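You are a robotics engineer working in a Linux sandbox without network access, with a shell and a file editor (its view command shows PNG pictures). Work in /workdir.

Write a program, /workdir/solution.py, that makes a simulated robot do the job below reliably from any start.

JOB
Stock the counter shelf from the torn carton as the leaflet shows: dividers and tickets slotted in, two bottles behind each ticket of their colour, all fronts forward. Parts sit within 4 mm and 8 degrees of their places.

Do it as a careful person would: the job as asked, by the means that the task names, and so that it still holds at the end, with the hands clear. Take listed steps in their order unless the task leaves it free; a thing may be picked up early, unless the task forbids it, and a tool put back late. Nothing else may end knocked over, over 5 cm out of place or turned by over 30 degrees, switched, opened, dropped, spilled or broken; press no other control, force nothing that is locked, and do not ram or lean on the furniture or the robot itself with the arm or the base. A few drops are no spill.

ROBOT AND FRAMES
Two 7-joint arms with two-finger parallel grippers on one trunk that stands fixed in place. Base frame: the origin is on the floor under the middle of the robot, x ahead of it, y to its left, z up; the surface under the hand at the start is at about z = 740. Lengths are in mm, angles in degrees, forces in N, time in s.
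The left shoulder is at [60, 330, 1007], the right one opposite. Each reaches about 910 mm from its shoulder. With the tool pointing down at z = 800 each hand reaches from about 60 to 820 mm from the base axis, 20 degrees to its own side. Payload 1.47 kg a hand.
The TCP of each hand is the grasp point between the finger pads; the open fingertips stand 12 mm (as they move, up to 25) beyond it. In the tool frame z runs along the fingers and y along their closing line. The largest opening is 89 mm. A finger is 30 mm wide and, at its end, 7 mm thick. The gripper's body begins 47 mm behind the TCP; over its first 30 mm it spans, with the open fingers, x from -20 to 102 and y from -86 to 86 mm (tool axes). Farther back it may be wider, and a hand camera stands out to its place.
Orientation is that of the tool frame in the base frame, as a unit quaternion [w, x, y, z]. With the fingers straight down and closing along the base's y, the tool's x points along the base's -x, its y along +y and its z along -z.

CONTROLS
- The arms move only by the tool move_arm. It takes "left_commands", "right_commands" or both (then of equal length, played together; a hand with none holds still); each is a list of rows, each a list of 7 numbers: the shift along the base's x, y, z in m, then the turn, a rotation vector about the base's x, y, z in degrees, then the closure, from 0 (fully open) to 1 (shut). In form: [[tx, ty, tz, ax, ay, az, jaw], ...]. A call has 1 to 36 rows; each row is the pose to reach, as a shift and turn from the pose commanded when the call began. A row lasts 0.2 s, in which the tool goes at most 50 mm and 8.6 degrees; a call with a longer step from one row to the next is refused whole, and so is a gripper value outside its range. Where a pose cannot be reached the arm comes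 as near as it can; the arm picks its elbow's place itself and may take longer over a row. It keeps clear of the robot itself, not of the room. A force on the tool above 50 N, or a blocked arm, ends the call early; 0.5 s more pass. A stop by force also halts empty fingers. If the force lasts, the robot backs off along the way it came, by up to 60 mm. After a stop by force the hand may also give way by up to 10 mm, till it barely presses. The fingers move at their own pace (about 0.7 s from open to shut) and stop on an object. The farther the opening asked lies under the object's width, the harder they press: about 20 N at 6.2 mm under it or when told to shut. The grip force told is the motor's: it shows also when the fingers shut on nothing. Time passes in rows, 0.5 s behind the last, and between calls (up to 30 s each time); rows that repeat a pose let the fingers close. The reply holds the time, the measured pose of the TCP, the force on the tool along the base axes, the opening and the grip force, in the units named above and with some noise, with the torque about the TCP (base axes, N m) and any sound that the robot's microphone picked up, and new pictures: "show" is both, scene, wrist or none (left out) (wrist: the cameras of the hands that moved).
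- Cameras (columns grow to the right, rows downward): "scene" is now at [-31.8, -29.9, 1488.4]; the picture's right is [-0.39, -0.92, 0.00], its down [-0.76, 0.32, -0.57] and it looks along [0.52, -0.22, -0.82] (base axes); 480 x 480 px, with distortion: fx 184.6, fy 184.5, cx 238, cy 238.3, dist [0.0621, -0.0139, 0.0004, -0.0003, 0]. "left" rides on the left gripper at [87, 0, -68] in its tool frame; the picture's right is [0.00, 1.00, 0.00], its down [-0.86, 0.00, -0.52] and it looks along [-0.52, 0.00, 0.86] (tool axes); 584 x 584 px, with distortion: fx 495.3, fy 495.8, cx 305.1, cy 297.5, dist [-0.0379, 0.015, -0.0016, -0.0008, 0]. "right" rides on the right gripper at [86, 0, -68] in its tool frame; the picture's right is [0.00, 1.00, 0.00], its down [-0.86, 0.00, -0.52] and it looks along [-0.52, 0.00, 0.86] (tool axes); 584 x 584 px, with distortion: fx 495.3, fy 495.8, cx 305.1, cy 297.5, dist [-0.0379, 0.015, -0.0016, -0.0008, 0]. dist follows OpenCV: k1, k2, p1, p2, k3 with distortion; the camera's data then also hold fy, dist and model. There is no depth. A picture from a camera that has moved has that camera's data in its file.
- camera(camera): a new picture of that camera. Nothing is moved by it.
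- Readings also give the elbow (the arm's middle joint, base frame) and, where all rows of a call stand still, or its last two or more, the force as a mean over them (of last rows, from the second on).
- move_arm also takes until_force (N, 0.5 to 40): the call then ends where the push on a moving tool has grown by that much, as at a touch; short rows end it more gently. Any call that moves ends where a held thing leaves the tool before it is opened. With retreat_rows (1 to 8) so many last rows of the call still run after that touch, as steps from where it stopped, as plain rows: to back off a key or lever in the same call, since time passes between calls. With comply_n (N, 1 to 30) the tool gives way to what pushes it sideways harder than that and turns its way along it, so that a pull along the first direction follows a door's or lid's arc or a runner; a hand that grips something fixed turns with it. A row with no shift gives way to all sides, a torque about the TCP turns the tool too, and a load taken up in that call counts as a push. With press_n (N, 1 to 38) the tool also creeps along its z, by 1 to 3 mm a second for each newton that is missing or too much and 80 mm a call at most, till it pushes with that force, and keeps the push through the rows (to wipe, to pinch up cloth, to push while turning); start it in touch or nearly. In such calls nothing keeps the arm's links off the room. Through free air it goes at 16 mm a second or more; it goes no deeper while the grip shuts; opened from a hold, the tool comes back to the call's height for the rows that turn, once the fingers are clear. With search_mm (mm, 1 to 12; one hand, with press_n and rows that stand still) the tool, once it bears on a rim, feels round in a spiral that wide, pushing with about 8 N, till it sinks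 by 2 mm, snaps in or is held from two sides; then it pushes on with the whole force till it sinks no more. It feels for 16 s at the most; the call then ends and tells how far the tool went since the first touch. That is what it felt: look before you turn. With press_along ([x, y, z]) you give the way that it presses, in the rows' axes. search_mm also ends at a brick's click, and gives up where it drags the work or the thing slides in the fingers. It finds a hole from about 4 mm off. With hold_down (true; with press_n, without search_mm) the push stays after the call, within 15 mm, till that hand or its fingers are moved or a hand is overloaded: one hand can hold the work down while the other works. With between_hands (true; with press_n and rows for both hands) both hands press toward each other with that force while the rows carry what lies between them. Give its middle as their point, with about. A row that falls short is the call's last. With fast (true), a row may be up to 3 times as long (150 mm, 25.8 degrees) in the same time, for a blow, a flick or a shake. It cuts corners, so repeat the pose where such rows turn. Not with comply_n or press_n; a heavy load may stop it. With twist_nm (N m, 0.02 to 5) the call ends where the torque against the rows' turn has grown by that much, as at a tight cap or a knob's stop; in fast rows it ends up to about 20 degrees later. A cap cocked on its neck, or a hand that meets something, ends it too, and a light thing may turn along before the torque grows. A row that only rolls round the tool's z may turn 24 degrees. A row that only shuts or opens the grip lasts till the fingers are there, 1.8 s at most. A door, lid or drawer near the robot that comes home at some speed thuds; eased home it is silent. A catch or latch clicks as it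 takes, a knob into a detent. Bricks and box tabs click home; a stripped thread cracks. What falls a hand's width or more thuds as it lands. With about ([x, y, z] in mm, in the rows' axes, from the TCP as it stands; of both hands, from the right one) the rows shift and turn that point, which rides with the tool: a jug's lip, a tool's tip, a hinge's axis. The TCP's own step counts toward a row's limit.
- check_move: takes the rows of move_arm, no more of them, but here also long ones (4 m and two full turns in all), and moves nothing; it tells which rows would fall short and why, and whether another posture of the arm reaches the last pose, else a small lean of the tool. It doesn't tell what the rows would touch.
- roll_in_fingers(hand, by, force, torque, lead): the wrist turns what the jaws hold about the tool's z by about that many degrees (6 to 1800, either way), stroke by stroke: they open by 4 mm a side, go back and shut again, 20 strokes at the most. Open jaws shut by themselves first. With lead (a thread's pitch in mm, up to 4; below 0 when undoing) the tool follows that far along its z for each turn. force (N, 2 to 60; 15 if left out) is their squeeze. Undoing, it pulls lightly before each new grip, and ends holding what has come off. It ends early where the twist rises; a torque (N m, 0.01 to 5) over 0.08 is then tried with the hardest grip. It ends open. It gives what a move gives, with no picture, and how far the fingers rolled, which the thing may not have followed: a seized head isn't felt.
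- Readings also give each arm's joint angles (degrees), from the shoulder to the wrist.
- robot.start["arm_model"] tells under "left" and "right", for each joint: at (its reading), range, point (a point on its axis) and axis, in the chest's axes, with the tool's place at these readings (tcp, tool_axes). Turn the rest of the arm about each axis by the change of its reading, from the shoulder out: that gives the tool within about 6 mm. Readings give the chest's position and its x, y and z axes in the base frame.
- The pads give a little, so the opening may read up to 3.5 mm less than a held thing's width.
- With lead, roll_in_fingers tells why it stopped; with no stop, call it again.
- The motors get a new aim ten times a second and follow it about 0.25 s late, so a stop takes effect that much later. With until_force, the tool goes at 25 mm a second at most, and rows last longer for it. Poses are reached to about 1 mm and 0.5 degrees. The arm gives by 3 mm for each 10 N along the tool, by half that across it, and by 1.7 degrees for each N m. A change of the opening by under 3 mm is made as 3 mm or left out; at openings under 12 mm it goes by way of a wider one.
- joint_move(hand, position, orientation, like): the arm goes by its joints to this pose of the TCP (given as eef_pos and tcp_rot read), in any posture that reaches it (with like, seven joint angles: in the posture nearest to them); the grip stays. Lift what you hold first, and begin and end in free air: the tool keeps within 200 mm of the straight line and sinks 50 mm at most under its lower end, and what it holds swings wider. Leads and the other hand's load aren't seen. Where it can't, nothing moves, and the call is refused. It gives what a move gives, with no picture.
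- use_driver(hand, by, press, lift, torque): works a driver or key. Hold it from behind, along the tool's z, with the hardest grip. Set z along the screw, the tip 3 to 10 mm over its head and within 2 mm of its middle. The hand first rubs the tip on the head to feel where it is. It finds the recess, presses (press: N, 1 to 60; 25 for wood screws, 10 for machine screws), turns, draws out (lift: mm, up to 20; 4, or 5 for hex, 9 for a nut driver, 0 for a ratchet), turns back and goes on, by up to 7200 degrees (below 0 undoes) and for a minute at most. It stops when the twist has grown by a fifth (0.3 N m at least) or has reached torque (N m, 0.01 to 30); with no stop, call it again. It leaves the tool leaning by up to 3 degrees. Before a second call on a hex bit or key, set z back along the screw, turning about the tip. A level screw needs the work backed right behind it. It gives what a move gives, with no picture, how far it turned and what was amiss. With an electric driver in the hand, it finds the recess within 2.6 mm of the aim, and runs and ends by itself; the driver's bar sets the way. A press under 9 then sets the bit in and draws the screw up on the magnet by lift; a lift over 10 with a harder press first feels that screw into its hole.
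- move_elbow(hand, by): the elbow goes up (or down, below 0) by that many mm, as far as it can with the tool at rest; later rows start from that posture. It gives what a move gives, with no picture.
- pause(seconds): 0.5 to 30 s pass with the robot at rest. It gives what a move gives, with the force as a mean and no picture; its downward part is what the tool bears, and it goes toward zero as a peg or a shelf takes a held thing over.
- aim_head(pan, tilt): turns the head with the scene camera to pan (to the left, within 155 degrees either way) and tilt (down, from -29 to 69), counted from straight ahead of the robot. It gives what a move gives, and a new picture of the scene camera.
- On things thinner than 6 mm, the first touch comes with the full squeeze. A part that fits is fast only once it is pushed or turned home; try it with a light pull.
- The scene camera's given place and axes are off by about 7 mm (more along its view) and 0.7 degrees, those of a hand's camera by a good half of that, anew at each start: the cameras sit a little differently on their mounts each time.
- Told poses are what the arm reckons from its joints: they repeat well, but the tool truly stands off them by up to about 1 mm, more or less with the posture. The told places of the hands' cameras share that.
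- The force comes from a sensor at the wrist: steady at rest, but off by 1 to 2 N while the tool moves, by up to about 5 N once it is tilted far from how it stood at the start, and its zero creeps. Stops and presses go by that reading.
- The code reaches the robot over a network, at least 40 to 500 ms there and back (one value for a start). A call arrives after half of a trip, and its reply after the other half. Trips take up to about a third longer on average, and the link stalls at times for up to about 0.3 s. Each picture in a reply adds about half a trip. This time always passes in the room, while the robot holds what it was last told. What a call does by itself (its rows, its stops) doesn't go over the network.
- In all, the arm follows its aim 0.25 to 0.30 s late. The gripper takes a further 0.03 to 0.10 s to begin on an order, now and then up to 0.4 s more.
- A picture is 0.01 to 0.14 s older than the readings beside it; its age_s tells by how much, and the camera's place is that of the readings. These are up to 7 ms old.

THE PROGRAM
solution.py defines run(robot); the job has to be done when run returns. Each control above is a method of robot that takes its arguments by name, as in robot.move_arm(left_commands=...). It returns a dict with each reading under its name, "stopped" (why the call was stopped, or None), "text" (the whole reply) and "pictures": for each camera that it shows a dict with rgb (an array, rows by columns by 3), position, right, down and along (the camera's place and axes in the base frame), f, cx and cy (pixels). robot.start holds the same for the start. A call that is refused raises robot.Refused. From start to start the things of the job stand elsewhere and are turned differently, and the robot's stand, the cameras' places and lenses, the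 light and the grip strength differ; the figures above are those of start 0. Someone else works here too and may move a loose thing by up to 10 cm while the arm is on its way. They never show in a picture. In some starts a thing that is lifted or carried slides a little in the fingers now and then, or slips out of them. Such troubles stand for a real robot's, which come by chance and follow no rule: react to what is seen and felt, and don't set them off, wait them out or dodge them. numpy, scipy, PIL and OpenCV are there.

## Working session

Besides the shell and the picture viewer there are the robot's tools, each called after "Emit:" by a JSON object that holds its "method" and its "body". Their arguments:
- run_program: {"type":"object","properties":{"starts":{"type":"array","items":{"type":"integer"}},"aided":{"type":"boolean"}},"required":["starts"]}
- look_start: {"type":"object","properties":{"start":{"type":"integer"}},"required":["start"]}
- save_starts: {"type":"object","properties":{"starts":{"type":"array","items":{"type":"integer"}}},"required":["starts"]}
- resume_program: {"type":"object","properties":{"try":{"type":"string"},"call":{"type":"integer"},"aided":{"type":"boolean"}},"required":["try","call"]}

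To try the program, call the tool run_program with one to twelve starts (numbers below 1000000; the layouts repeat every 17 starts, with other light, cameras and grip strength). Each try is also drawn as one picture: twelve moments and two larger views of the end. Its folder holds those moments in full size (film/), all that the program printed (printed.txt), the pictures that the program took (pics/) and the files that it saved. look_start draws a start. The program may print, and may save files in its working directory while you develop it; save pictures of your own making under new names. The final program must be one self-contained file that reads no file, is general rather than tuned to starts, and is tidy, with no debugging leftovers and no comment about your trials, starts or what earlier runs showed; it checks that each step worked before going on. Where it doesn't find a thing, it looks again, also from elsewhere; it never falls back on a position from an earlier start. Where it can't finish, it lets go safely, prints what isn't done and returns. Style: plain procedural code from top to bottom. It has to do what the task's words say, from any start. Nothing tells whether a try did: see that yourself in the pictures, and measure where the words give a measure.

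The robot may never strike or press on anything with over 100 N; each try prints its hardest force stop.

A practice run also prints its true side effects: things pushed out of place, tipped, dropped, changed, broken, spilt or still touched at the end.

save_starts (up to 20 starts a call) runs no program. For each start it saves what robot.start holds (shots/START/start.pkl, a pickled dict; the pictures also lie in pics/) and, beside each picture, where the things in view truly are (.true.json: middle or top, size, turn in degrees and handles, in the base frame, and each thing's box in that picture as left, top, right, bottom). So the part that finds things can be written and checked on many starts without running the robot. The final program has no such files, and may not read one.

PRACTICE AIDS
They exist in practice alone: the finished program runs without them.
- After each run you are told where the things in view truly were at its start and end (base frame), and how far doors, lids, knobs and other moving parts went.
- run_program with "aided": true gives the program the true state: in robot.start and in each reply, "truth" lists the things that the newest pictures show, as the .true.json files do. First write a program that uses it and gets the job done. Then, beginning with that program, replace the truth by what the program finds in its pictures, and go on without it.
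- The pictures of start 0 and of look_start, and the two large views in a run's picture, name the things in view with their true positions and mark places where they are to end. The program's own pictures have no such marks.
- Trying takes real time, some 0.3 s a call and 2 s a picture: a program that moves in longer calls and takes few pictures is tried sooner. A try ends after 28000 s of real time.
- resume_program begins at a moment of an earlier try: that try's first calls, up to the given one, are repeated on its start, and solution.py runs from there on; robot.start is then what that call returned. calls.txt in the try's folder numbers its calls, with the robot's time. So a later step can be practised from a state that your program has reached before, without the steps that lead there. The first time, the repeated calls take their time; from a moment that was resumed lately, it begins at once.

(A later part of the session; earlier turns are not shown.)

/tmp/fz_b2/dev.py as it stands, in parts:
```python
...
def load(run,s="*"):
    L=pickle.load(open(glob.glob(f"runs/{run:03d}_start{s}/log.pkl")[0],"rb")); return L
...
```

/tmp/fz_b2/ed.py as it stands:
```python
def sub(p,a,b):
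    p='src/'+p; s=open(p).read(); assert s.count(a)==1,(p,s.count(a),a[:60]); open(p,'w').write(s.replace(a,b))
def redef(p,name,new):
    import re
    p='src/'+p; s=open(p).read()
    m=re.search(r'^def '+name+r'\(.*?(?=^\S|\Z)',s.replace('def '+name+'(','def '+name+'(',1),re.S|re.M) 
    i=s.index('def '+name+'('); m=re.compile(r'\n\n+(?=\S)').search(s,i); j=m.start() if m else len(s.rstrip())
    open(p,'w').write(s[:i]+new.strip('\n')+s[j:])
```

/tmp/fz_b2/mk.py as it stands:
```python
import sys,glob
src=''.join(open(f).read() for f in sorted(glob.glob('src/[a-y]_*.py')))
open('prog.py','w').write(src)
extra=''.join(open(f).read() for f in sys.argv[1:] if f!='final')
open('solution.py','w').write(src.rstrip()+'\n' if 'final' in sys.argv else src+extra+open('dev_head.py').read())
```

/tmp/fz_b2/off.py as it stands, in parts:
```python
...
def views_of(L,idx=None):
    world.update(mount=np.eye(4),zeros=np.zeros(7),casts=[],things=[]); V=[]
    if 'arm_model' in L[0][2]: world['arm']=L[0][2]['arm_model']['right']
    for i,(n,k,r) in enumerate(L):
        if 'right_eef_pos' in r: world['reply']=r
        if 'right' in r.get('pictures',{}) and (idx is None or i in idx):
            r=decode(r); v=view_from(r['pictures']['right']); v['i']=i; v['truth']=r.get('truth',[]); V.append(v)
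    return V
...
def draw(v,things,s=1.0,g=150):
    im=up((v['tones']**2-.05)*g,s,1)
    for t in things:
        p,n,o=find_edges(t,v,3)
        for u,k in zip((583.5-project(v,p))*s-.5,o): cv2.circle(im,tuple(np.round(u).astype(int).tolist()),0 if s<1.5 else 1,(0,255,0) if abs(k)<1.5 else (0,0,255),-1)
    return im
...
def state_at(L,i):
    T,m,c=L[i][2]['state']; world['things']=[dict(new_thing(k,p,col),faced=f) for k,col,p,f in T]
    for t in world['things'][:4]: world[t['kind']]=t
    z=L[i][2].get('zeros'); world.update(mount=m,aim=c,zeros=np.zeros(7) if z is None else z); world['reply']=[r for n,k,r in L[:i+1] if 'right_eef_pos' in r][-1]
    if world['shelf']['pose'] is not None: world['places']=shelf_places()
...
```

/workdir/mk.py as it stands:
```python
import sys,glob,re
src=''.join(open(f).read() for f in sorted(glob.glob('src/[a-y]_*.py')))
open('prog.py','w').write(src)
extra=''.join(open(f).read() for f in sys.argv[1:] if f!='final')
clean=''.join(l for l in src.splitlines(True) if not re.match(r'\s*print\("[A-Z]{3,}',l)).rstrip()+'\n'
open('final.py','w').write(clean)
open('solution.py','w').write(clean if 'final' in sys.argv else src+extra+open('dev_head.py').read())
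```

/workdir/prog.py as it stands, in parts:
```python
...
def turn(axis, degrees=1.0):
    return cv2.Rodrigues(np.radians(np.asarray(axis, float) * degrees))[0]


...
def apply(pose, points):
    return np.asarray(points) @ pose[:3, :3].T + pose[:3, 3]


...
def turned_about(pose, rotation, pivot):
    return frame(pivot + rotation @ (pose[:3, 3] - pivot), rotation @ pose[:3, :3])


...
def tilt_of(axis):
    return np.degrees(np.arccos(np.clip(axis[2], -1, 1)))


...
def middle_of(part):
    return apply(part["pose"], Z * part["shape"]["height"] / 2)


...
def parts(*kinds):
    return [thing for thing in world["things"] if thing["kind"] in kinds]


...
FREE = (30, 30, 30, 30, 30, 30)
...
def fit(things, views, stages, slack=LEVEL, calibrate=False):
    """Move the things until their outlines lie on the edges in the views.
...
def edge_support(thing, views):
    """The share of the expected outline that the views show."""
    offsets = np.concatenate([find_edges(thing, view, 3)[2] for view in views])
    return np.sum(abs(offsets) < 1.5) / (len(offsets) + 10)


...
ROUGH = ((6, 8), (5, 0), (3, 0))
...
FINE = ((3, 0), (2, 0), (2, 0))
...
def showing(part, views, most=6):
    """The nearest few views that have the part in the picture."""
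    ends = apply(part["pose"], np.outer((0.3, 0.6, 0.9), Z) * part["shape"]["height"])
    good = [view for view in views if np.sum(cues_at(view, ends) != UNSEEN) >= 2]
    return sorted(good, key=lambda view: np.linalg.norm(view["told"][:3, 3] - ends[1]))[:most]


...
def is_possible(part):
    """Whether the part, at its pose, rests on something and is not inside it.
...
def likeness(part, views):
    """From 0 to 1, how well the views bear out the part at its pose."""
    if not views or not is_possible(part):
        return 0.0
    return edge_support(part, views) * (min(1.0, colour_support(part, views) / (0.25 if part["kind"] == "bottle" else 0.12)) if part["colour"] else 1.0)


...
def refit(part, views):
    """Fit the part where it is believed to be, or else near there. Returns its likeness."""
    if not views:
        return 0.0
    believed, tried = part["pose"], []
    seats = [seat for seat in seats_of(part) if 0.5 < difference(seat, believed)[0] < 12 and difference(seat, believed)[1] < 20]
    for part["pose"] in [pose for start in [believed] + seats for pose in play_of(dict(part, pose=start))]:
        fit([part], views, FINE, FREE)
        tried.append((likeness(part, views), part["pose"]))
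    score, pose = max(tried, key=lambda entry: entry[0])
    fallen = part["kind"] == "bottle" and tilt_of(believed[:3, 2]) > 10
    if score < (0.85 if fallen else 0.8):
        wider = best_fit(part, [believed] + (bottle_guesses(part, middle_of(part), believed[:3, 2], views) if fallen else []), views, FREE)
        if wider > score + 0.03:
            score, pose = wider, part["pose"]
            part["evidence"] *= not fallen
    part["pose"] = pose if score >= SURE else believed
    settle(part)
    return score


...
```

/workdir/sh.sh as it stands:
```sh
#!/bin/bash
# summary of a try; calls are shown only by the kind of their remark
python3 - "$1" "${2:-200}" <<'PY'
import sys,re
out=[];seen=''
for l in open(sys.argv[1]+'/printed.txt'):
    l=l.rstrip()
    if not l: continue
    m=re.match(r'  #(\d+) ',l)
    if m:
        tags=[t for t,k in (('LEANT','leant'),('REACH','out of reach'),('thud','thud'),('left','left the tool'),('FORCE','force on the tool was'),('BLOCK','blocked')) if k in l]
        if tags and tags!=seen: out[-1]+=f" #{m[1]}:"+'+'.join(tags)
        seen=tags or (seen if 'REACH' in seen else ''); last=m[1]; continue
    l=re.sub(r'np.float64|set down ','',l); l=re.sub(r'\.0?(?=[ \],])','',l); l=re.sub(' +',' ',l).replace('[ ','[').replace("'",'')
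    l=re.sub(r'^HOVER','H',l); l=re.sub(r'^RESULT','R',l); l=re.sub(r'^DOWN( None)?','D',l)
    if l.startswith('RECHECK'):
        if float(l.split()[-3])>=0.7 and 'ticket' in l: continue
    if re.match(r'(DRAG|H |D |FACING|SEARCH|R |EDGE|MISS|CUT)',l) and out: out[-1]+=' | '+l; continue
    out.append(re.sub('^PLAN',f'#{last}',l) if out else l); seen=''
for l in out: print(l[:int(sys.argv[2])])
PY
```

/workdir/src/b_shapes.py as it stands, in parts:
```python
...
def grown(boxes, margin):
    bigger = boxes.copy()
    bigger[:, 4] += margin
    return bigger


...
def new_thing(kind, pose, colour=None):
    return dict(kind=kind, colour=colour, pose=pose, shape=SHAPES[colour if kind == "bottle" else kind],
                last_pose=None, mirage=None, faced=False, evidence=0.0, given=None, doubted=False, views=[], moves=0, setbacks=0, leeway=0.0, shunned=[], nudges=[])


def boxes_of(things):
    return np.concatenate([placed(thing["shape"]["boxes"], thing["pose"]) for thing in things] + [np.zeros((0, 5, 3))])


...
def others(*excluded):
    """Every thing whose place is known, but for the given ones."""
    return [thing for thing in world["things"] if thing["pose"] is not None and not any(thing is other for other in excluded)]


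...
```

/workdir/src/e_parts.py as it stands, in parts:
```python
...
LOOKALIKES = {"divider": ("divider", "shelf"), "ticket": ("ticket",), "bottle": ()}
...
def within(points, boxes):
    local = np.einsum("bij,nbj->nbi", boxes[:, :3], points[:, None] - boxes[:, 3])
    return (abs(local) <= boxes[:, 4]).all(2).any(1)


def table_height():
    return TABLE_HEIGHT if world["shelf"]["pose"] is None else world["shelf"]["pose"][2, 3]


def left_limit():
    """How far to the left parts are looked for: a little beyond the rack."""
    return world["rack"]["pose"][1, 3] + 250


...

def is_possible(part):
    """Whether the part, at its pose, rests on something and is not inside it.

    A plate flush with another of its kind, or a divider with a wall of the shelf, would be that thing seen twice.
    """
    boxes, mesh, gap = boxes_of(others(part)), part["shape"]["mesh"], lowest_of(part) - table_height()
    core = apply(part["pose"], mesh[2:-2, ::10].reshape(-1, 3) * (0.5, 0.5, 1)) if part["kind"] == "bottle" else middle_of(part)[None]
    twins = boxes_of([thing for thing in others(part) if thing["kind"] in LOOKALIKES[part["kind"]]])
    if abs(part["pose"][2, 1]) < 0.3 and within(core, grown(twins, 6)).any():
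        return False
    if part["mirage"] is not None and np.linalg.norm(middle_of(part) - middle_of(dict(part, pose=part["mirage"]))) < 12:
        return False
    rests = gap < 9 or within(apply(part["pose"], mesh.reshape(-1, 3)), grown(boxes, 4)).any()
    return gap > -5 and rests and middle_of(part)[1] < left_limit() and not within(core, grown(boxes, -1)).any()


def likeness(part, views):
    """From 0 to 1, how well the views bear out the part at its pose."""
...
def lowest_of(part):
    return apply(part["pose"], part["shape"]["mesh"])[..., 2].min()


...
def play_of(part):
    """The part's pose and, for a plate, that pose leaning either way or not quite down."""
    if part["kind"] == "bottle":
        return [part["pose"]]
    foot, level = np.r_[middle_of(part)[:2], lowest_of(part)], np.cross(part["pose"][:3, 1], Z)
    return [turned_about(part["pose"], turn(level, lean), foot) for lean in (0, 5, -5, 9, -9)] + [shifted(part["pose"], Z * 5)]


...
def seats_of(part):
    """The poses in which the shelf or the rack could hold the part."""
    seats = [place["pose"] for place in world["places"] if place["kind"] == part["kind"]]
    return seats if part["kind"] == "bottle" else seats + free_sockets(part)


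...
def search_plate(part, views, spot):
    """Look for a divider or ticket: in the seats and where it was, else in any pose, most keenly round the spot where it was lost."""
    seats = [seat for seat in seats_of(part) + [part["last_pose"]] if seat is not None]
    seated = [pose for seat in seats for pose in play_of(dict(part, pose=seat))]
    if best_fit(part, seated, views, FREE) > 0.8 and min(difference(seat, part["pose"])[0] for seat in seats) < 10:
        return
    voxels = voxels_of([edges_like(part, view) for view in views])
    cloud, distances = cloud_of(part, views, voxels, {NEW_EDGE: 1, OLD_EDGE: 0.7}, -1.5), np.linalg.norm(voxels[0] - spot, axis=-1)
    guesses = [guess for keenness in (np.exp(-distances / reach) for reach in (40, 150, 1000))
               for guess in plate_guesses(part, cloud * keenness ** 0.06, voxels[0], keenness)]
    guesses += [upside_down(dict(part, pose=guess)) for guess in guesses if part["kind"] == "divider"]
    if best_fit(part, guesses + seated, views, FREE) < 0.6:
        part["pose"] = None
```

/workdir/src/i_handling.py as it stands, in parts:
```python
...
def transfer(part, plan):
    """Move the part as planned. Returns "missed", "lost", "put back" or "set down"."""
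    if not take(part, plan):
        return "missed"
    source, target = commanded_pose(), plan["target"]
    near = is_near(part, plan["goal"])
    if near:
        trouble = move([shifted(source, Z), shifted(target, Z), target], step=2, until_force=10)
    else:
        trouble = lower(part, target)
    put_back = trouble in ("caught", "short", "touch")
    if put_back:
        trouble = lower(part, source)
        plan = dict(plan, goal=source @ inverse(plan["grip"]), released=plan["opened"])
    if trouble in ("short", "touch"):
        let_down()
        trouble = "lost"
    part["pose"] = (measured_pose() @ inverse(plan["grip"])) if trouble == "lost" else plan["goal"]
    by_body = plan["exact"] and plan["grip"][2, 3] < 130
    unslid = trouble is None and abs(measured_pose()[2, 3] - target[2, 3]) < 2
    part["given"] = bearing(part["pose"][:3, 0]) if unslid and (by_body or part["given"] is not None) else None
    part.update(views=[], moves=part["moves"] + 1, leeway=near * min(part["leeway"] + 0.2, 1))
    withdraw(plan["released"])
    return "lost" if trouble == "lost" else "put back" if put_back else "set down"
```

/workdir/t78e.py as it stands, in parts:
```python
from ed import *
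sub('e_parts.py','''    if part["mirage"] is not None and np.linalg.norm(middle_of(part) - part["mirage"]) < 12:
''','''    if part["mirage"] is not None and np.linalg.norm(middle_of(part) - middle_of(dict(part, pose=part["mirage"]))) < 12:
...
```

Emit:
{"method": "run_program", "body": {"starts": [168,169,170,171,172,173]}}

```text
start 168: the program ran to its end; ended at 1542 s after 538 calls; force stops 0; side effects: none; picture: runs/040_start168/film.png
truly, at the start (base frame, mm): shelf divider middle [585.0, 150.0, 777.0], turned -90.0 degrees; shelf divider middle [585.0, 108.0, 777.0], turned -90.0 degrees; shelf divider middle [585.0, 66.0, 777.0], turned -90.0 degrees; shelf ticket middle [560.0, -22.0, 769.0], turned -90.0 degrees; travel shampoo middle [290.0, -434.0, 807.0], turned -89.0 degrees; travel shampoo middle [770.0, -612.0, 807.0], turned 88.0 degrees; shelf ticket middle [660.0, -22.0, 769.0], turned -90.0 degrees; travel shampoo middle [523.0, -577.0, 812.0], turned 142.0 degrees; travel shampoo middle [621.0, -669.0, 812.0], turned -175.0 degrees; shelf ticket middle [510.0, -22.0, 769.0], turned -90.0 degrees; travel shampoo middle [421.0, -715.0, 807.0], turned 150.0 degrees; travel shampoo middle [412.0, -473.0, 807.0], turned -166.0 degrees; shelf ticket middle [610.0, -22.0, 769.0], turned -90.0 degrees; travel shampoo middle [703.0, -363.0, 807.0], turned -117.0 degrees; travel shampoo middle [671.0, -495.0, 812.0], turned -82.0 degrees
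truly, at the end (base frame, mm): shelf divider middle [565.0, -320.0, 799.0], turned -90.0 degrees; shelf divider middle [565.0, -250.0, 799.0], turned -90.0 degrees; shelf divider middle [566.0, -180.0, 799.0], turned -90.0 degrees; shelf ticket middle [489.0, -145.0, 781.0], turned -90.0 degrees; travel shampoo middle [587.0, -145.0, 837.0], turned -91.0 degrees; travel shampoo middle [543.0, -145.0, 837.0], turned -90.0 degrees; shelf ticket middle [489.0, -214.0, 781.0], turned -90.0 degrees; travel shampoo middle [587.0, -214.0, 837.0], turned -89.0 degrees; travel shampoo middle [543.0, -215.0, 837.0], turned -90.0 degrees; shelf ticket middle [490.0, -285.0, 782.0], turned -90.0 degrees; travel shampoo middle [543.0, -285.0, 837.0], turned -90.0 degrees; travel shampoo middle [587.0, -285.0, 837.0], turned -90.0 degrees; shelf ticket middle [489.0, -355.0, 781.0], turned -90.0 degrees; travel shampoo middle [588.0, -355.0, 837.0], turned -90.0 degrees; travel shampoo middle [543.0, -354.0, 837.0], turned -91.0 degrees; torn carton middle [601.0, -574.0, 782.0], turned -90.0 degrees

start 169: the program ran to its end; ended at 1447 s after 478 calls; force stops 0; side effects: none; picture: runs/040_start169/film.png
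truly, at the start (base frame, mm): shelf divider middle [585.0, 100.0, 777.0], turned -90.0 degrees; shelf divider middle [585.0, 58.0, 777.0], turned -90.0 degrees; shelf divider middle [585.0, 16.0, 777.0], turned -90.0 degrees; shelf ticket middle [560.0, -72.0, 769.0], turned -90.0 degrees; travel shampoo middle [704.0, -366.0, 807.0], turned -131.0 degrees; shelf ticket middle [660.0, -72.0, 769.0], turned -90.0 degrees; travel shampoo middle [508.0, -828.0, 807.0], turned 178.0 degrees; travel shampoo middle [699.0, -444.0, 807.0], turned 12.0 degrees; shelf ticket middle [510.0, -72.0, 769.0], turned -90.0 degrees; travel shampoo middle [584.0, -599.0, 812.0], turned -102.0 degrees; travel shampoo middle [685.0, -664.0, 812.0], turned -100.0 degrees; shelf ticket middle [610.0, -72.0, 769.0], turned -90.0 degrees; travel shampoo middle [432.0, -330.0, 807.0], turned -67.0 degrees; travel shampoo middle [418.0, -817.0, 807.0], turned -92.0 degrees
truly, at the end (base frame, mm): shelf divider middle [566.0, -370.0, 799.0], turned -90.0 degrees; shelf divider middle [566.0, -300.0, 799.0], turned -90.0 degrees; shelf divider middle [565.0, -230.0, 799.0], turned -90.0 degrees; shelf ticket middle [489.0, -195.0, 781.0], turned -90.0 degrees; travel shampoo middle [588.0, -196.0, 837.0], turned -90.0 degrees; travel shampoo middle [543.0, -195.0, 837.0], turned -91.0 degrees; shelf ticket middle [489.0, -265.0, 781.0], turned -90.0 degrees; travel shampoo middle [543.0, -264.0, 837.0], turned -91.0 degrees; travel shampoo middle [589.0, -265.0, 837.0], turned -90.0 degrees; shelf ticket middle [489.0, -335.0, 781.0], turned -90.0 degrees; travel shampoo middle [588.0, -336.0, 837.0], turned -90.0 degrees; travel shampoo middle [544.0, -336.0, 837.0], turned -90.0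 degrees; shelf ticket middle [489.0, -404.0, 781.0], turned -90.0 degrees; travel shampoo middle [589.0, -404.0, 837.0], turned -90.0 degrees; travel shampoo middle [543.0, -405.0, 837.0], turned -90.0 degrees; torn carton middle [601.0, -624.0, 782.0], turned -90.0 degrees

start 170: the program ran to its end; ended at 1691 s after 518 calls; force stops 0; side effects: none; picture: runs/040_start170/film.png
truly, at the start (base frame, mm): shelf divider middle [635.0, 100.0, 777.0], turned -90.0 degrees; shelf divider middle [635.0, 58.0, 777.0], turned -90.0 degrees; shelf divider middle [635.0, 16.0, 777.0], turned -90.0 degrees; shelf ticket middle [610.0, -72.0, 769.0], turned -90.0 degrees; travel shampoo middle [506.0, -285.0, 807.0], turned 62.0 degrees; travel shampoo middle [727.0, -694.0, 812.0], turned 70.0 degrees; shelf ticket middle [710.0, -72.0, 769.0], turned -90.0 degrees; travel shampoo middle [865.0, -655.0, 807.0], turned -164.0 degrees; travel shampoo middle [474.0, -391.0, 807.0], turned -68.0 degrees; shelf ticket middle [560.0, -72.0, 769.0], turned -90.0 degrees; travel shampoo middle [425.0, -643.0, 807.0], turned -69.0 degrees; travel shampoo middle [731.0, -535.0, 812.0], turned -154.0 degrees; shelf ticket middle [660.0, -72.0, 769.0], turned -90.0 degrees; travel shampoo middle [749.0, -258.0, 807.0], turned -73.0 degrees; travel shampoo middle [451.0, -485.0, 807.0], turned -135.0 degrees
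truly, at the end (base frame, mm): shelf divider middle [616.0, -370.0, 799.0], turned -90.0 degrees; shelf divider middle [616.0, -300.0, 799.0], turned -90.0 degrees; shelf divider middle [616.0, -230.0, 799.0], turned -90.0 degrees; shelf ticket middle [540.0, -194.0, 781.0], turned -90.0 degrees; travel shampoo middle [638.0, -196.0, 837.0], turned -89.0 degrees; travel shampoo middle [592.0, -194.0, 837.0], turned -89.0 degrees; shelf ticket middle [538.0, -264.0, 782.0], turned -90.0 degrees; travel shampoo middle [593.0, -265.0, 837.0], turned -91.0 degrees; travel shampoo middle [639.0, -265.0, 837.0], turned -91.0 degrees; shelf ticket middle [539.0, -335.0, 781.0], turned -90.0 degrees; travel shampoo middle [592.0, -335.0, 837.0], turned -90.0 degrees; travel shampoo middle [639.0, -335.0, 837.0], turned -90.0 degrees; shelf ticket middle [539.0, -405.0, 781.0], turned -90.0 degrees; travel shampoo middle [639.0, -405.0, 837.0], turned -91.0 degrees; travel shampoo middle [592.0, -403.0, 837.0], turned -89.0 degrees; torn carton middle [651.0, -624.0, 782.0], turned -90.0 degrees

start 171: the program ran to its end; ended at 3694 s after 1116 calls; force stops 0; side effects: none; picture: runs/040_start171/film.png
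truly, at the start (base frame, mm): shelf divider middle [585.0, 150.0, 777.0], turned -90.0 degrees; shelf divider middle [585.0, 108.0, 777.0], turned -90.0 degrees; shelf divider middle [585.0, 66.0, 777.0], turned -90.0 degrees; shelf ticket middle [560.0, -22.0, 769.0], turned -90.0 degrees; travel shampoo middle [709.0, -374.0, 807.0], turned 166.0 degrees; travel shampoo middle [574.0, -609.0, 812.0], turned 27.0 degrees; shelf ticket middle [660.0, -22.0, 769.0], turned -90.0 degrees; travel shampoo middle [503.0, -426.0, 808.0], turned 31.0 degrees; travel shampoo middle [377.0, -513.0, 807.0], turned 56.0 degrees; shelf ticket middle [510.0, -22.0, 769.0], turned -90.0 degrees; travel shampoo middle [834.0, -491.0, 807.0], turned -31.0 degrees; travel shampoo middle [658.0, -642.0, 812.0], turned 106.0 degrees; shelf ticket middle [610.0, -22.0, 769.0], turned -90.0 degrees; travel shampoo middle [696.0, -295.0, 807.0], turned -118.0 degrees; travel shampoo middle [680.0, -213.0, 807.0], turned -85.0 degrees; torn carton middle [593.0, -577.0, 782.0], turned -91.0 degrees
truly, at the end (base frame, mm): shelf divider middle [566.0, -250.0, 799.0], turned -90.0 degrees; shelf divider middle [566.0, -180.0, 799.0], turned -90.0 degrees; shelf divider middle [585.0, 78.0, 814.0], turned 90.0 degrees; shelf ticket middle [560.0, -22.0, 769.0], turned -90.0 degrees; travel shampoo middle [709.0, -374.0, 807.0], turned 166.0 degrees; travel shampoo middle [574.0, -609.0, 812.0], turned 27.0 degrees; shelf ticket middle [660.0, -22.0, 769.0], turned -90.0 degrees; travel shampoo middle [503.0, -426.0, 808.0], turned 31.0 degrees; travel shampoo middle [377.0, -513.0, 807.0], turned 56.0 degrees; shelf ticket middle [510.0, -22.0, 769.0], turned -90.0 degrees; travel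 shampoo middle [834.0, -491.0, 807.0], turned -31.0 degrees; travel shampoo middle [658.0, -642.0, 812.0], turned 106.0 degrees; shelf ticket middle [610.0, -22.0, 769.0], turned -90.0 degrees; travel shampoo middle [696.0, -295.0, 807.0], turned -118.0 degrees; travel shampoo middle [680.0, -213.0, 807.0], turned -85.0 degrees; shelf leaflet middle [907.0, -193.0, 873.0], turned -91.0 degrees

start 172: the program ran to its end; ended at 2106 s after 681 calls; force stops 0; side effects: none; picture: runs/040_start172/film.png
truly, at the start (base frame, mm): shelf divider middle [635.0, 100.0, 777.0], turned -90.0 degrees; shelf divider middle [635.0, 58.0, 777.0], turned -90.0 degrees; shelf divider middle [635.0, 16.0, 777.0], turned -90.0 degrees; shelf ticket middle [610.0, -72.0, 769.0], turned -90.0 degrees; travel shampoo middle [791.0, -373.0, 807.0], turned 86.0 degrees; travel shampoo middle [581.0, -646.0, 812.0], turned 8.0 degrees; shelf ticket middle [710.0, -72.0, 769.0], turned -90.0 degrees; travel shampoo middle [715.0, -584.0, 812.0], turned 56.0 degrees; travel shampoo middle [459.0, -543.0, 807.0], turned -95.0 degrees; shelf ticket middle [560.0, -72.0, 769.0], turned -90.0 degrees; travel shampoo middle [441.0, -684.0, 807.0], turned -109.0 degrees; travel shampoo middle [575.0, -801.0, 807.0], turned -151.0 degrees; shelf ticket middle [660.0, -72.0, 769.0], turned -90.0 degrees; travel shampoo middle [581.0, -539.0, 812.0], turned 36.0 degrees; travel shampoo middle [807.0, -600.0, 807.0], turned -94.0 degrees
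truly, at the end (base frame, mm): shelf divider middle [614.0, -370.0, 799.0], turned -90.0 degrees; shelf divider middle [615.0, -300.0, 799.0], turned -90.0 degrees; shelf divider middle [615.0, -230.0, 799.0], turned -90.0 degrees; shelf ticket middle [539.0, -195.0, 781.0], turned -90.0 degrees; travel shampoo middle [638.0, -196.0, 837.0], turned -90.0 degrees; travel shampoo middle [591.0, -194.0, 837.0], turned -90.0 degrees; shelf ticket middle [539.0, -264.0, 781.0], turned -90.0 degrees; travel shampoo middle [639.0, -265.0, 837.0], turned -90.0 degrees; travel shampoo middle [593.0, -265.0, 837.0], turned -92.0 degrees; shelf ticket middle [538.0, -334.0, 782.0], turned -90.0 degrees; travel shampoo middle [639.0, -336.0, 837.0], turned -90.0 degrees; travel shampoo middle [593.0, -335.0, 837.0], turned -91.0 degrees; shelf ticket middle [539.0, -404.0, 781.0], turned -90.0 degrees; travel shampoo middle [638.0, -405.0, 837.0], turned -91.0 degrees; travel shampoo middle [593.0, -405.0, 837.0], turned -90.0 degrees; torn carton middle [651.0, -624.0, 782.0], turned -90.0 degrees

start 173: the program ran to its end; ended at 1549 s after 466 calls; force stops 0; side effects: none; picture: runs/040_start173/film.png
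truly, at the start (base frame, mm): shelf divider middle [585.0, 150.0, 777.0], turned -90.0 degrees; shelf divider middle [585.0, 108.0, 777.0], turned -90.0 degrees; shelf divider middle [585.0, 66.0, 777.0], turned -90.0 degrees; shelf ticket middle [560.0, -22.0, 769.0], turned -90.0 degrees; travel shampoo middle [558.0, -586.0, 812.0], turned -175.0 degrees; travel shampoo middle [574.0, -661.0, 812.0], turned -46.0 degrees; shelf ticket middle [660.0, -22.0, 769.0], turned -90.0 degrees; travel shampoo middle [821.0, -508.0, 807.0], turned -74.0 degrees; travel shampoo middle [735.0, -220.0, 807.0], turned -45.0 degrees; shelf ticket middle [510.0, -22.0, 769.0], turned -90.0 degrees; travel shampoo middle [383.0, -657.0, 807.0], turned 174.0 degrees; travel shampoo middle [705.0, -398.0, 807.0], turned -82.0 degrees; shelf ticket middle [610.0, -22.0, 769.0], turned -90.0 degrees; travel shampoo middle [676.0, -647.0, 812.0], turned 79.0 degrees; travel shampoo middle [415.0, -547.0, 807.0], turned 176.0 degrees
truly, at the end (base frame, mm): shelf divider middle [565.0, -320.0, 799.0], turned -90.0 degrees; shelf divider middle [565.0, -250.0, 799.0], turned -90.0 degrees; shelf divider middle [565.0, -179.0, 799.0], turned -90.0 degrees; shelf ticket middle [489.0, -145.0, 781.0], turned -90.0 degrees; travel shampoo middle [587.0, -143.0, 837.0], turned -90.0 degrees; travel shampoo middle [543.0, -145.0, 837.0], turned -91.0 degrees; shelf ticket middle [489.0, -214.0, 781.0], turned -90.0 degrees; travel shampoo middle [543.0, -215.0, 837.0], turned -87.0 degrees; travel shampoo middle [588.0, -215.0, 837.0], turned -90.0 degrees; shelf ticket middle [489.0, -285.0, 781.0], turned -90.0 degrees; travel shampoo middle [543.0, -284.0, 837.0], turned -90.0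 degrees; travel shampoo middle [587.0, -285.0, 837.0], turned -90.0 degrees; shelf ticket middle [489.0, -355.0, 781.0], turned -90.0 degrees; travel shampoo middle [541.0, -354.0, 837.0], turned -90.0 degrees; travel shampoo middle [587.0, -355.0, 837.0], turned -91.0 degrees; torn carton middle [601.0, -574.0, 782.0], turned -90.0 degrees
```

```bash
cd /workdir; echo == 171; ./sh.sh runs/040_start171 170 | head -64; for s in 168 169 170 172 173; do echo == $s; ./sh.sh runs/040_start$s 130 | grep -E "STOCK|NOPLAN|MISS|DRAG|put back|Not done|FORCE|BLOCK"; done
```

```text
== 171
CAL 14 0.91 [0 -0.15 0.04 -0.02 0.06 0.1 -0 ] [563.7 -250.2 739.5] [583.6 49.8 739.5]
#67 divider None True 1.4 [-2 0 43] lean 10 10 24 24 [564 -180 769] | H 0.91 #74:thud+left | R lost
STOCK [(divider, None, ([641, -295, 811], 164))]
NOPLAN divider None [641 -296 811] 121
#125 divider None True 1.4 [-2 0 43] lean 10 10 24 24 [564 -180 769] | H 0.92 | D touch -0.6 | R True [0.5 0.2]
#146 divider None True 1.4 [-2 0 43] lean 10 10 24 24 [564 -250 769] | H 0.92 #152:left | R lost
STOCK [(divider, None, ([583, 150, 776], 0))]
#199 divider None True 1.4 [-2 0 43] lean 10 10 24 24 [564 -250 769] | H 0.92 | D touch -0.4 | R True [0.7 0.3]
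NOPLAN divider None [641 -297 811] 222
NOPLAN divider None [640 -298 812] 228
RECHECK bottle yellow 0.89 3.5 3.6
STOCK [(divider, None, ([427, -86, 746], 90))]
#270 divider None False 142.2 [-4 24 29] lean 21 65 72 67 [613 108 814] | H 0.92 | EDGE 3.5 #279:LEANT+BLOCK | D short 35.6 | R lost
STOCK [(divider, None, ([585, 70, 762], 90))]
#334 divider None False 113.3 [7 23 29] lean 50 40 78 78 [555 66 814] | H 0.93 | EDGE 0.4 | D touch 3.4 | SEARCH short 1.4 | R lost
STOCK [(divider, None, ([642, -233, 811], 163))]
NOPLAN divider None [645 -234 816] 400
NOPLAN divider None [646 -235 815] 406 | DRAG [637 -227 863] 30 [0 155 0] False | R None
STOCK [(divider, None, ([641, -234, 764], 20))]
STOCK [(divider, None, ([641, -250, 764], 20))]
STOCK [(divider, None, ([641, -243, 765], 20))]
NOPLAN divider None [638 -242 766] 555
STOCK [(divider, None, ([638, -242, 766], 26))]
NOPLAN divider None [642 -242 766] 601
NOPLAN divider None [639 -242 768] 607
NOPLAN divider None [642 -241 770] 613
NOPLAN divider None [638 -241 769] 619
STOCK [(divider, None, ([642, -175, 811], 163))]
NOPLAN divider None [641 -173 813] 663 | DRAG [641 -167 865] 15 [0 95 0] False | R [643 -163 812]
NOPLAN divider None [643 -163 812] 674 | DRAG [637 -156 862] 30 [4 -25 0] False | R [644 -169 812]
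NOPLAN divider None [644 -169 812] 685 | DRAG [635 -72 847] 15 [4 -25 0] True | R None
STOCK [(divider, None, ([624, -310, 811], 162))]
NOPLAN divider None [625 -312 810] 743 | DRAG [614 -312 860] 60 [-61 -22 0] False #746:REACH | R None
STOCK [(divider, None, ([643, -261, 812], 161))]
NOPLAN divider None [641 -264 812] 803 | DRAG [634 -256 863] 30 [17 -98 0] False | R [641 -265 812]
STOCK [(divider, None, ([641, -265, 812], 15))]
NOPLAN divider None [641 -265 812] 860 | DRAG [637 -257 866] 30 [0 185 0] False | R [642 -259 814]
NOPLAN divider None [642 -259 814] 871 | DRAG [622 -160 865] 0 [17 -98 0] True | R None
STOCK [(divider, None, ([642, -326, 811], 163))]
NOPLAN divider None [641 -326 811] 929 | DRAG [646 -326 865] 15 [22 -13 0] False | R None
STOCK [(divider, None, ([641, -254, 768], 21))]
NOPLAN divider None [636 -254 770] 987 | DRAG [586 -341 806] 30 [13 22 0] True | R None
STOCK [(divider, None, ([641, -272, 767], 21))]
NOPLAN divider None [636 -271 768] 1044
NOPLAN divider None [635 -271 769] 1050 | DRAG [588 -356 810] 15 [18 30 0] True | R None
STOCK [(divider, None, ([641, -274, 765], 20))]
NOPLAN divider None [638 -274 768] 1105
NOPLAN divider None [642 -274 768] 1111
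NOPLAN divider None [638 -274 769] 1117
Not done: a divider is not in its place.
Not done: pink ticket is not in its place.
Not done: yellow ticket is not in its place.
Not done: blue ticket is not in its place.
Not done: black ticket is not in its place.
Not done: pink bottle is not in its place.
Not done: yellow bottle is not in its place.
Not done: blue bottle is not in its place.
Not done: black bottle is not in its place.
Not done: pink bottle is not in its place.
Not done: yellow bottle is not in its place.
Not done: blue bottle is not in its place.
Not done: black bottle is not in its place.
CPU 2291
== 168
STOCK [(ticket, yellow, ([441, -163, 741], 91))]
== 169
== 170
== 172
STOCK [(ticket, pink, ([582, -64, 757], 112))]
STOCK [(bottle, pink, ([401, -161, 807], 0))]
== 173
```

View /workdir/runs/040_start171/film.png

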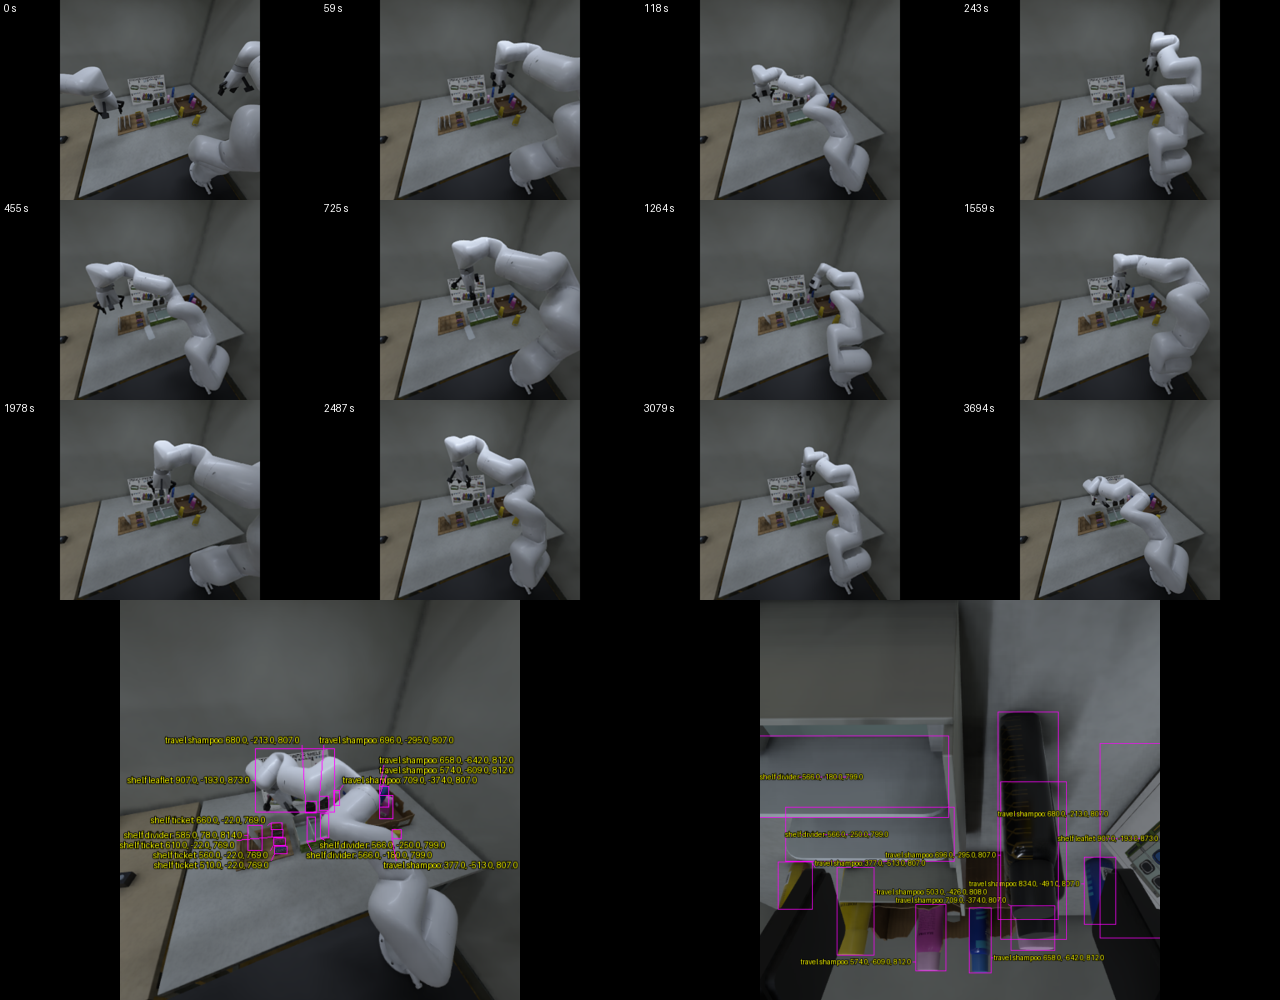

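```bash
cd /workdir && cat > t84.py <<'EOF'
from off import *
import sys
L=load(40,171)
C=[i for i,(k,_,r) in enumerate(L) if k=='camera']
print([i for i in C if 330<i<410])
def rep(p,V,name):
    near=showing(p,V); print(name,middle_of(p).round(),round(tilt_of(p['pose'][:3,2])),p['pose'][:3,1].round(2),'like',round(likeness(p,near),2),'edge',[round(float(edge_support(p,[v])),2) for v in near],is_possible(p),flush=True)
cams=[i for i in C if 338<i<352][:3]; V=views_of(L,cams); state_at(L,cams[-1]); 
p=[b for b in parts('divider') if b['pose'] is not None and middle_of(b)[1]>0][0]; P0=p['pose']; rep(p,V,'believed')
for lean in (0,8,-8,11,-11,14,-14):
    p['pose']=turned_about(P0,turn(X,lean),np.r_[middle_of(dict(p,pose=P0))[:2],748]); fit([p],V,FINE,FREE); rep(p,V,f'lean {lean}')
p['pose']=turned_about(P0,turn(X,-11),np.r_[middle_of(dict(p,pose=P0))[:2],748]); fit([p],V,ROUGH+FINE,FREE); T=p['pose']
ims=[cv2.resize(draw(v,[p],1.0),(420,420)) for v in V]
cams=[i for i in C if i<=397][-19:]; W=views_of(L,cams); state_at(L,cams[-3]); q=[b for b in parts('divider') if b['pose'] is None][0]
q['pose']=T; fit([q],showing(q,W),ROUGH+FINE,FREE); rep(q,W,'true in stock')
state_at(L,399); q=[b for b in parts('divider') if b['pose'] is not None and middle_of(b)[0]>630][0]; rep(q,W,'mirage in stock')
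ims2=[cv2.resize(draw(v,[q],1.0),(420,420)) for v in showing(q,W)[:3]]
cv2.imwrite('v/a.png',np.vstack([np.hstack(ims),np.hstack(ims2)]))
EOF
python3 t84.py
```

```text
[331, 333, 335, 337, 348, 350, 352, 355, 357, 359, 361, 363, 365, 367, 369, 371, 373, 375, 377, 379, 381, 383, 385, 389, 391, 393, 395, 397, 399, 401, 403, 405]
believed [584.  66. 814.] 90 [ 0. -1.  0.] like 0.24 edge [0.17, 0.31] True
lean 0 [583.  69. 818.] 89 [-0.02 -1.    0.01] like 0.46 edge [0.3, 0.65] True
lean 8 [582.  62. 816.] 88 [ 0.04 -0.99 -0.11] like 0.34 edge [0.49, 0.22] True
lean -8 [584.  77. 813.] 90 [ 0.03 -0.99  0.17] like 0.79 edge [0.68, 0.87] True
lean 11 [582.  61. 817.] 88 [ 0.08 -0.98 -0.16] like 0.35 edge [0.47, 0.25] True
lean -11 [584.  78. 814.] 90 [-0.01 -0.98  0.2 ] like 0.94 edge [0.9, 0.92] True
lean 14 [583.  52. 812.] 90 [ 0.   -0.94 -0.33] like 0.3 edge [0.29, 0.29] True
lean -14 [584.  79. 813.] 90 [ 0.   -0.97  0.23] like 0.82 edge [0.69, 0.92] True
true in stock [584.  78. 813.] 90 [-0.   -0.98  0.2 ] like 0.88 edge [0.77, 0.76, 0.78, 0.86, 0.92, 0.93] True
mirage in stock [ 642. -233.  811.] 163 [-0.95 -0.   -0.3 ] like 0.8 edge [0.66, 0.68, 0.86, 0.67, 0.89, 0.9] TrueTraceback (most recent call last):
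  File "/workdir/t84.py", line 18, in <module>
    cv2.imwrite('v/a.png',np.vstack([np.hstack(ims),np.hstack(ims2)]))
                          ~~~~~~~~~^^^^^^^^^^^^^^^^^^^^^^^^^^^^^^^^^^
    return _nx.concatenate(arrs, 0, dtype=dtype, casting=casting)
           ~~~~~~~~~~~~~~~^^^^^^^^^^^^^^^^^^^^^^^^^^^^^^^^^^^^^^^
ValueError: all the input array dimensions except for the concatenation axis must match exactly, but along dimension 1, the array at index 0 has size 840 and the array at index 1 has size 1260
```

View /workdir/v/a.png

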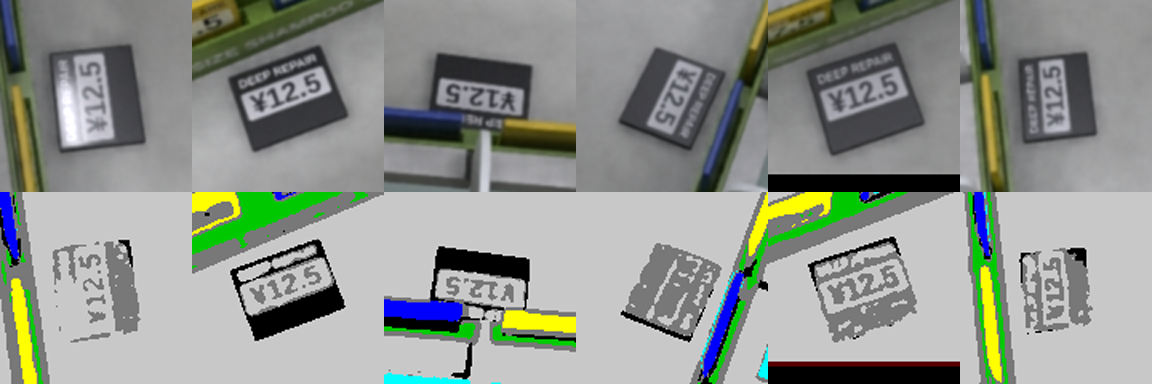

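```bash
cd /workdir && sed -i 's/338<i<352/338<i<353/; s/for lean in (0,8,-8,11,-11,14,-14)/for lean in (-9,-12)/' t84.py && sed -i 's/^ims2=.*/ims2=[cv2.resize(draw(v,[q],1.0),(420,420)) for v in showing(q,W)[:6:2]]/' t84.py && python3 t84.py
```

```text
[331, 333, 335, 337, 348, 350, 352, 355, 357, 359, 361, 363, 365, 367, 369, 371, 373, 375, 377, 379, 381, 383, 385, 389, 391, 393, 395, 397, 399, 401, 403, 405]
believed [584.  66. 814.] 90 [ 0. -1.  0.] like 0.21 edge [0.17, 0.31, 0.16] True
lean -9 [584.  77. 813.] 90 [ 0.01 -0.99  0.16] like 0.66 edge [0.66, 0.46, 0.83] True
lean -12 [584.  78. 812.] 90 [-0.01 -0.98  0.21] like 0.82 edge [0.81, 0.68, 0.9] True
true in stock [584.  78. 813.] 90 [-0.   -0.98  0.2 ] like 0.88 edge [0.77, 0.76, 0.78, 0.85, 0.92, 0.93] True
mirage in stock [ 642. -233.  811.] 163 [-0.95 -0.   -0.3 ] like 0.8 edge [0.66, 0.68, 0.86, 0.67, 0.89, 0.9] True
```

View /workdir/v/a.png

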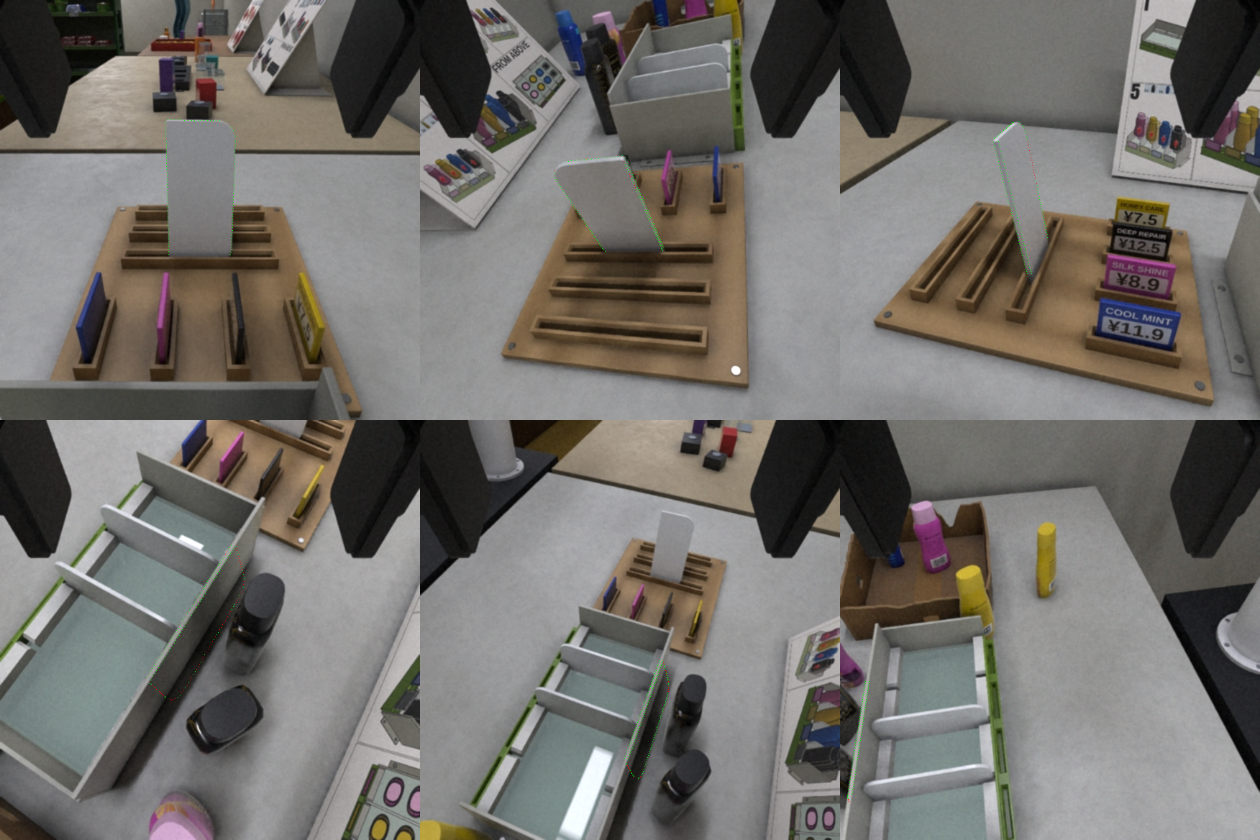

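```bash
cd /workdir && cp -r src v/src_040 && python3 - <<'EOF'
from ed import *
redef('e_parts.py','is_possible','''def is_possible(part):
    """Whether the part, at its pose, rests on something and is not inside it.

    A steep plate has to rest on its foot. One that is flush with a lookalike would be that thing seen twice.
    """
    boxes, mesh, gap = boxes_of(others(part)), part["shape"]["mesh"], lowest_of(part) - table_height()
    core = apply(part["pose"], mesh[2:-2, ::10].reshape(-1, 3) * (0.5, 0.5, 1)) if part["kind"] == "bottle" else middle_of(part)[None]
    skin, slant = apply(part["pose"], mesh.reshape(-1, 3)), abs(part["pose"][2, 1])
    if part["kind"] != "bottle" and slant < 0.6:
        skin = skin[skin[:, 2] < lowest_of(part) + 8]
    if slant < 0.3 and beside_lookalike(part, 6):
        return False
    if part["mirage"] is not None and np.linalg.norm(middle_of(part) - middle_of(dict(part, pose=part["mirage"]))) < 12:
        return False
    rests = gap < 9 or within(skin, grown(boxes, 4)).any()
    return gap > -5 and rests and middle_of(part)[1] < left_limit() and not within(core, grown(boxes, -1)).any()
''')
sub('e_parts.py','def is_possible(part):','''def beside_lookalike(part, margin):
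    lookalikes = [thing for thing in others(part) if thing["kind"] in LOOKALIKES[part["kind"]]]
    return within(middle_of(part)[None], grown(boxes_of(lookalikes), margin)).any()


def is_possible(part):''')
sub('e_parts.py','for lean in (0, 5, -5, 9, -9)]','for lean in (0, 5, -5, 9, -9, 12, -12)]')
sub('e_parts.py','seats_of(part) + [part["last_pose"]] if','seats_of(part) + [part["last_pose"], part["let_go"]] if')
sub('b_shapes.py','last_pose=None, mirage=None, faced=False, evidence=0.0, given=None, doubted=False, views=[], moves=0,','last_pose=None, let_go=None, mirage=None, faced=False, evidence=0.0, given=None, doubted=False,\n                views=[], moves=0,')
sub('i_handling.py','part.update(views=[], moves=part["moves"] + 1, leeway','part.update(let_go=part["pose"], views=[], moves=part["moves"] + 1, leeway')
EOF
python3 mk.py; cat > t85.py <<'EOF'
from off import *
import sys
cases=[(40,171,115,(450,-100)),(40,171,397,(584,66)),(40,171,455,(641,-234)),(40,171,552,(641,-234)),(40,171,980,(641,-254)),(40,171,331,(584,100))]
L=load(40,171)
for run,s,call,spot in cases[int(sys.argv[1])::2]:
    cams=[i for i,(k,_,r) in enumerate(L) if k=='camera' and i<=call+1][-19:]
    V=views_of(L,cams); state_at(L,cams[-5]); p=[b for b in parts('divider') if b['pose'] is None]
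    if not p: print(call,'none missing'); continue
    p=p[0]
    t=time.time(); search_plate(p,V,np.r_[spot,770]); print(call,None if p['pose'] is None else (middle_of(p).round(),round(tilt_of(p['pose'][:3,2])),p['pose'][:3,1].round(2),round(likeness(p,showing(p,V)),2)),round(time.time()-t),flush=True)
EOF
(timeout 250 python3 t85.py 0 & timeout 250 python3 t85.py 1; wait)
```

```text
115 (array([427., -86., 745.]), 90, array([-0.07, -0.02,  1.  ]), np.float64(0.96)) 31
397 (array([584.,  78., 813.]), 90, array([-0.  , -0.98,  0.2 ]), np.float64(0.88)) 33
455 (array([ 641., -251.,  765.]), 20, array([-0.94,  0.  , -0.34]), np.float64(0.83)) 31
552 (array([ 640., -227.,  768.]), 21, array([-0.93, -0.01, -0.36]), np.float64(0.77)) 32
980 None 29
331 (array([585.,  70., 762.]), 90, array([-0.01, -0.  ,  1.  ]), np.float64(0.97)) 30
```

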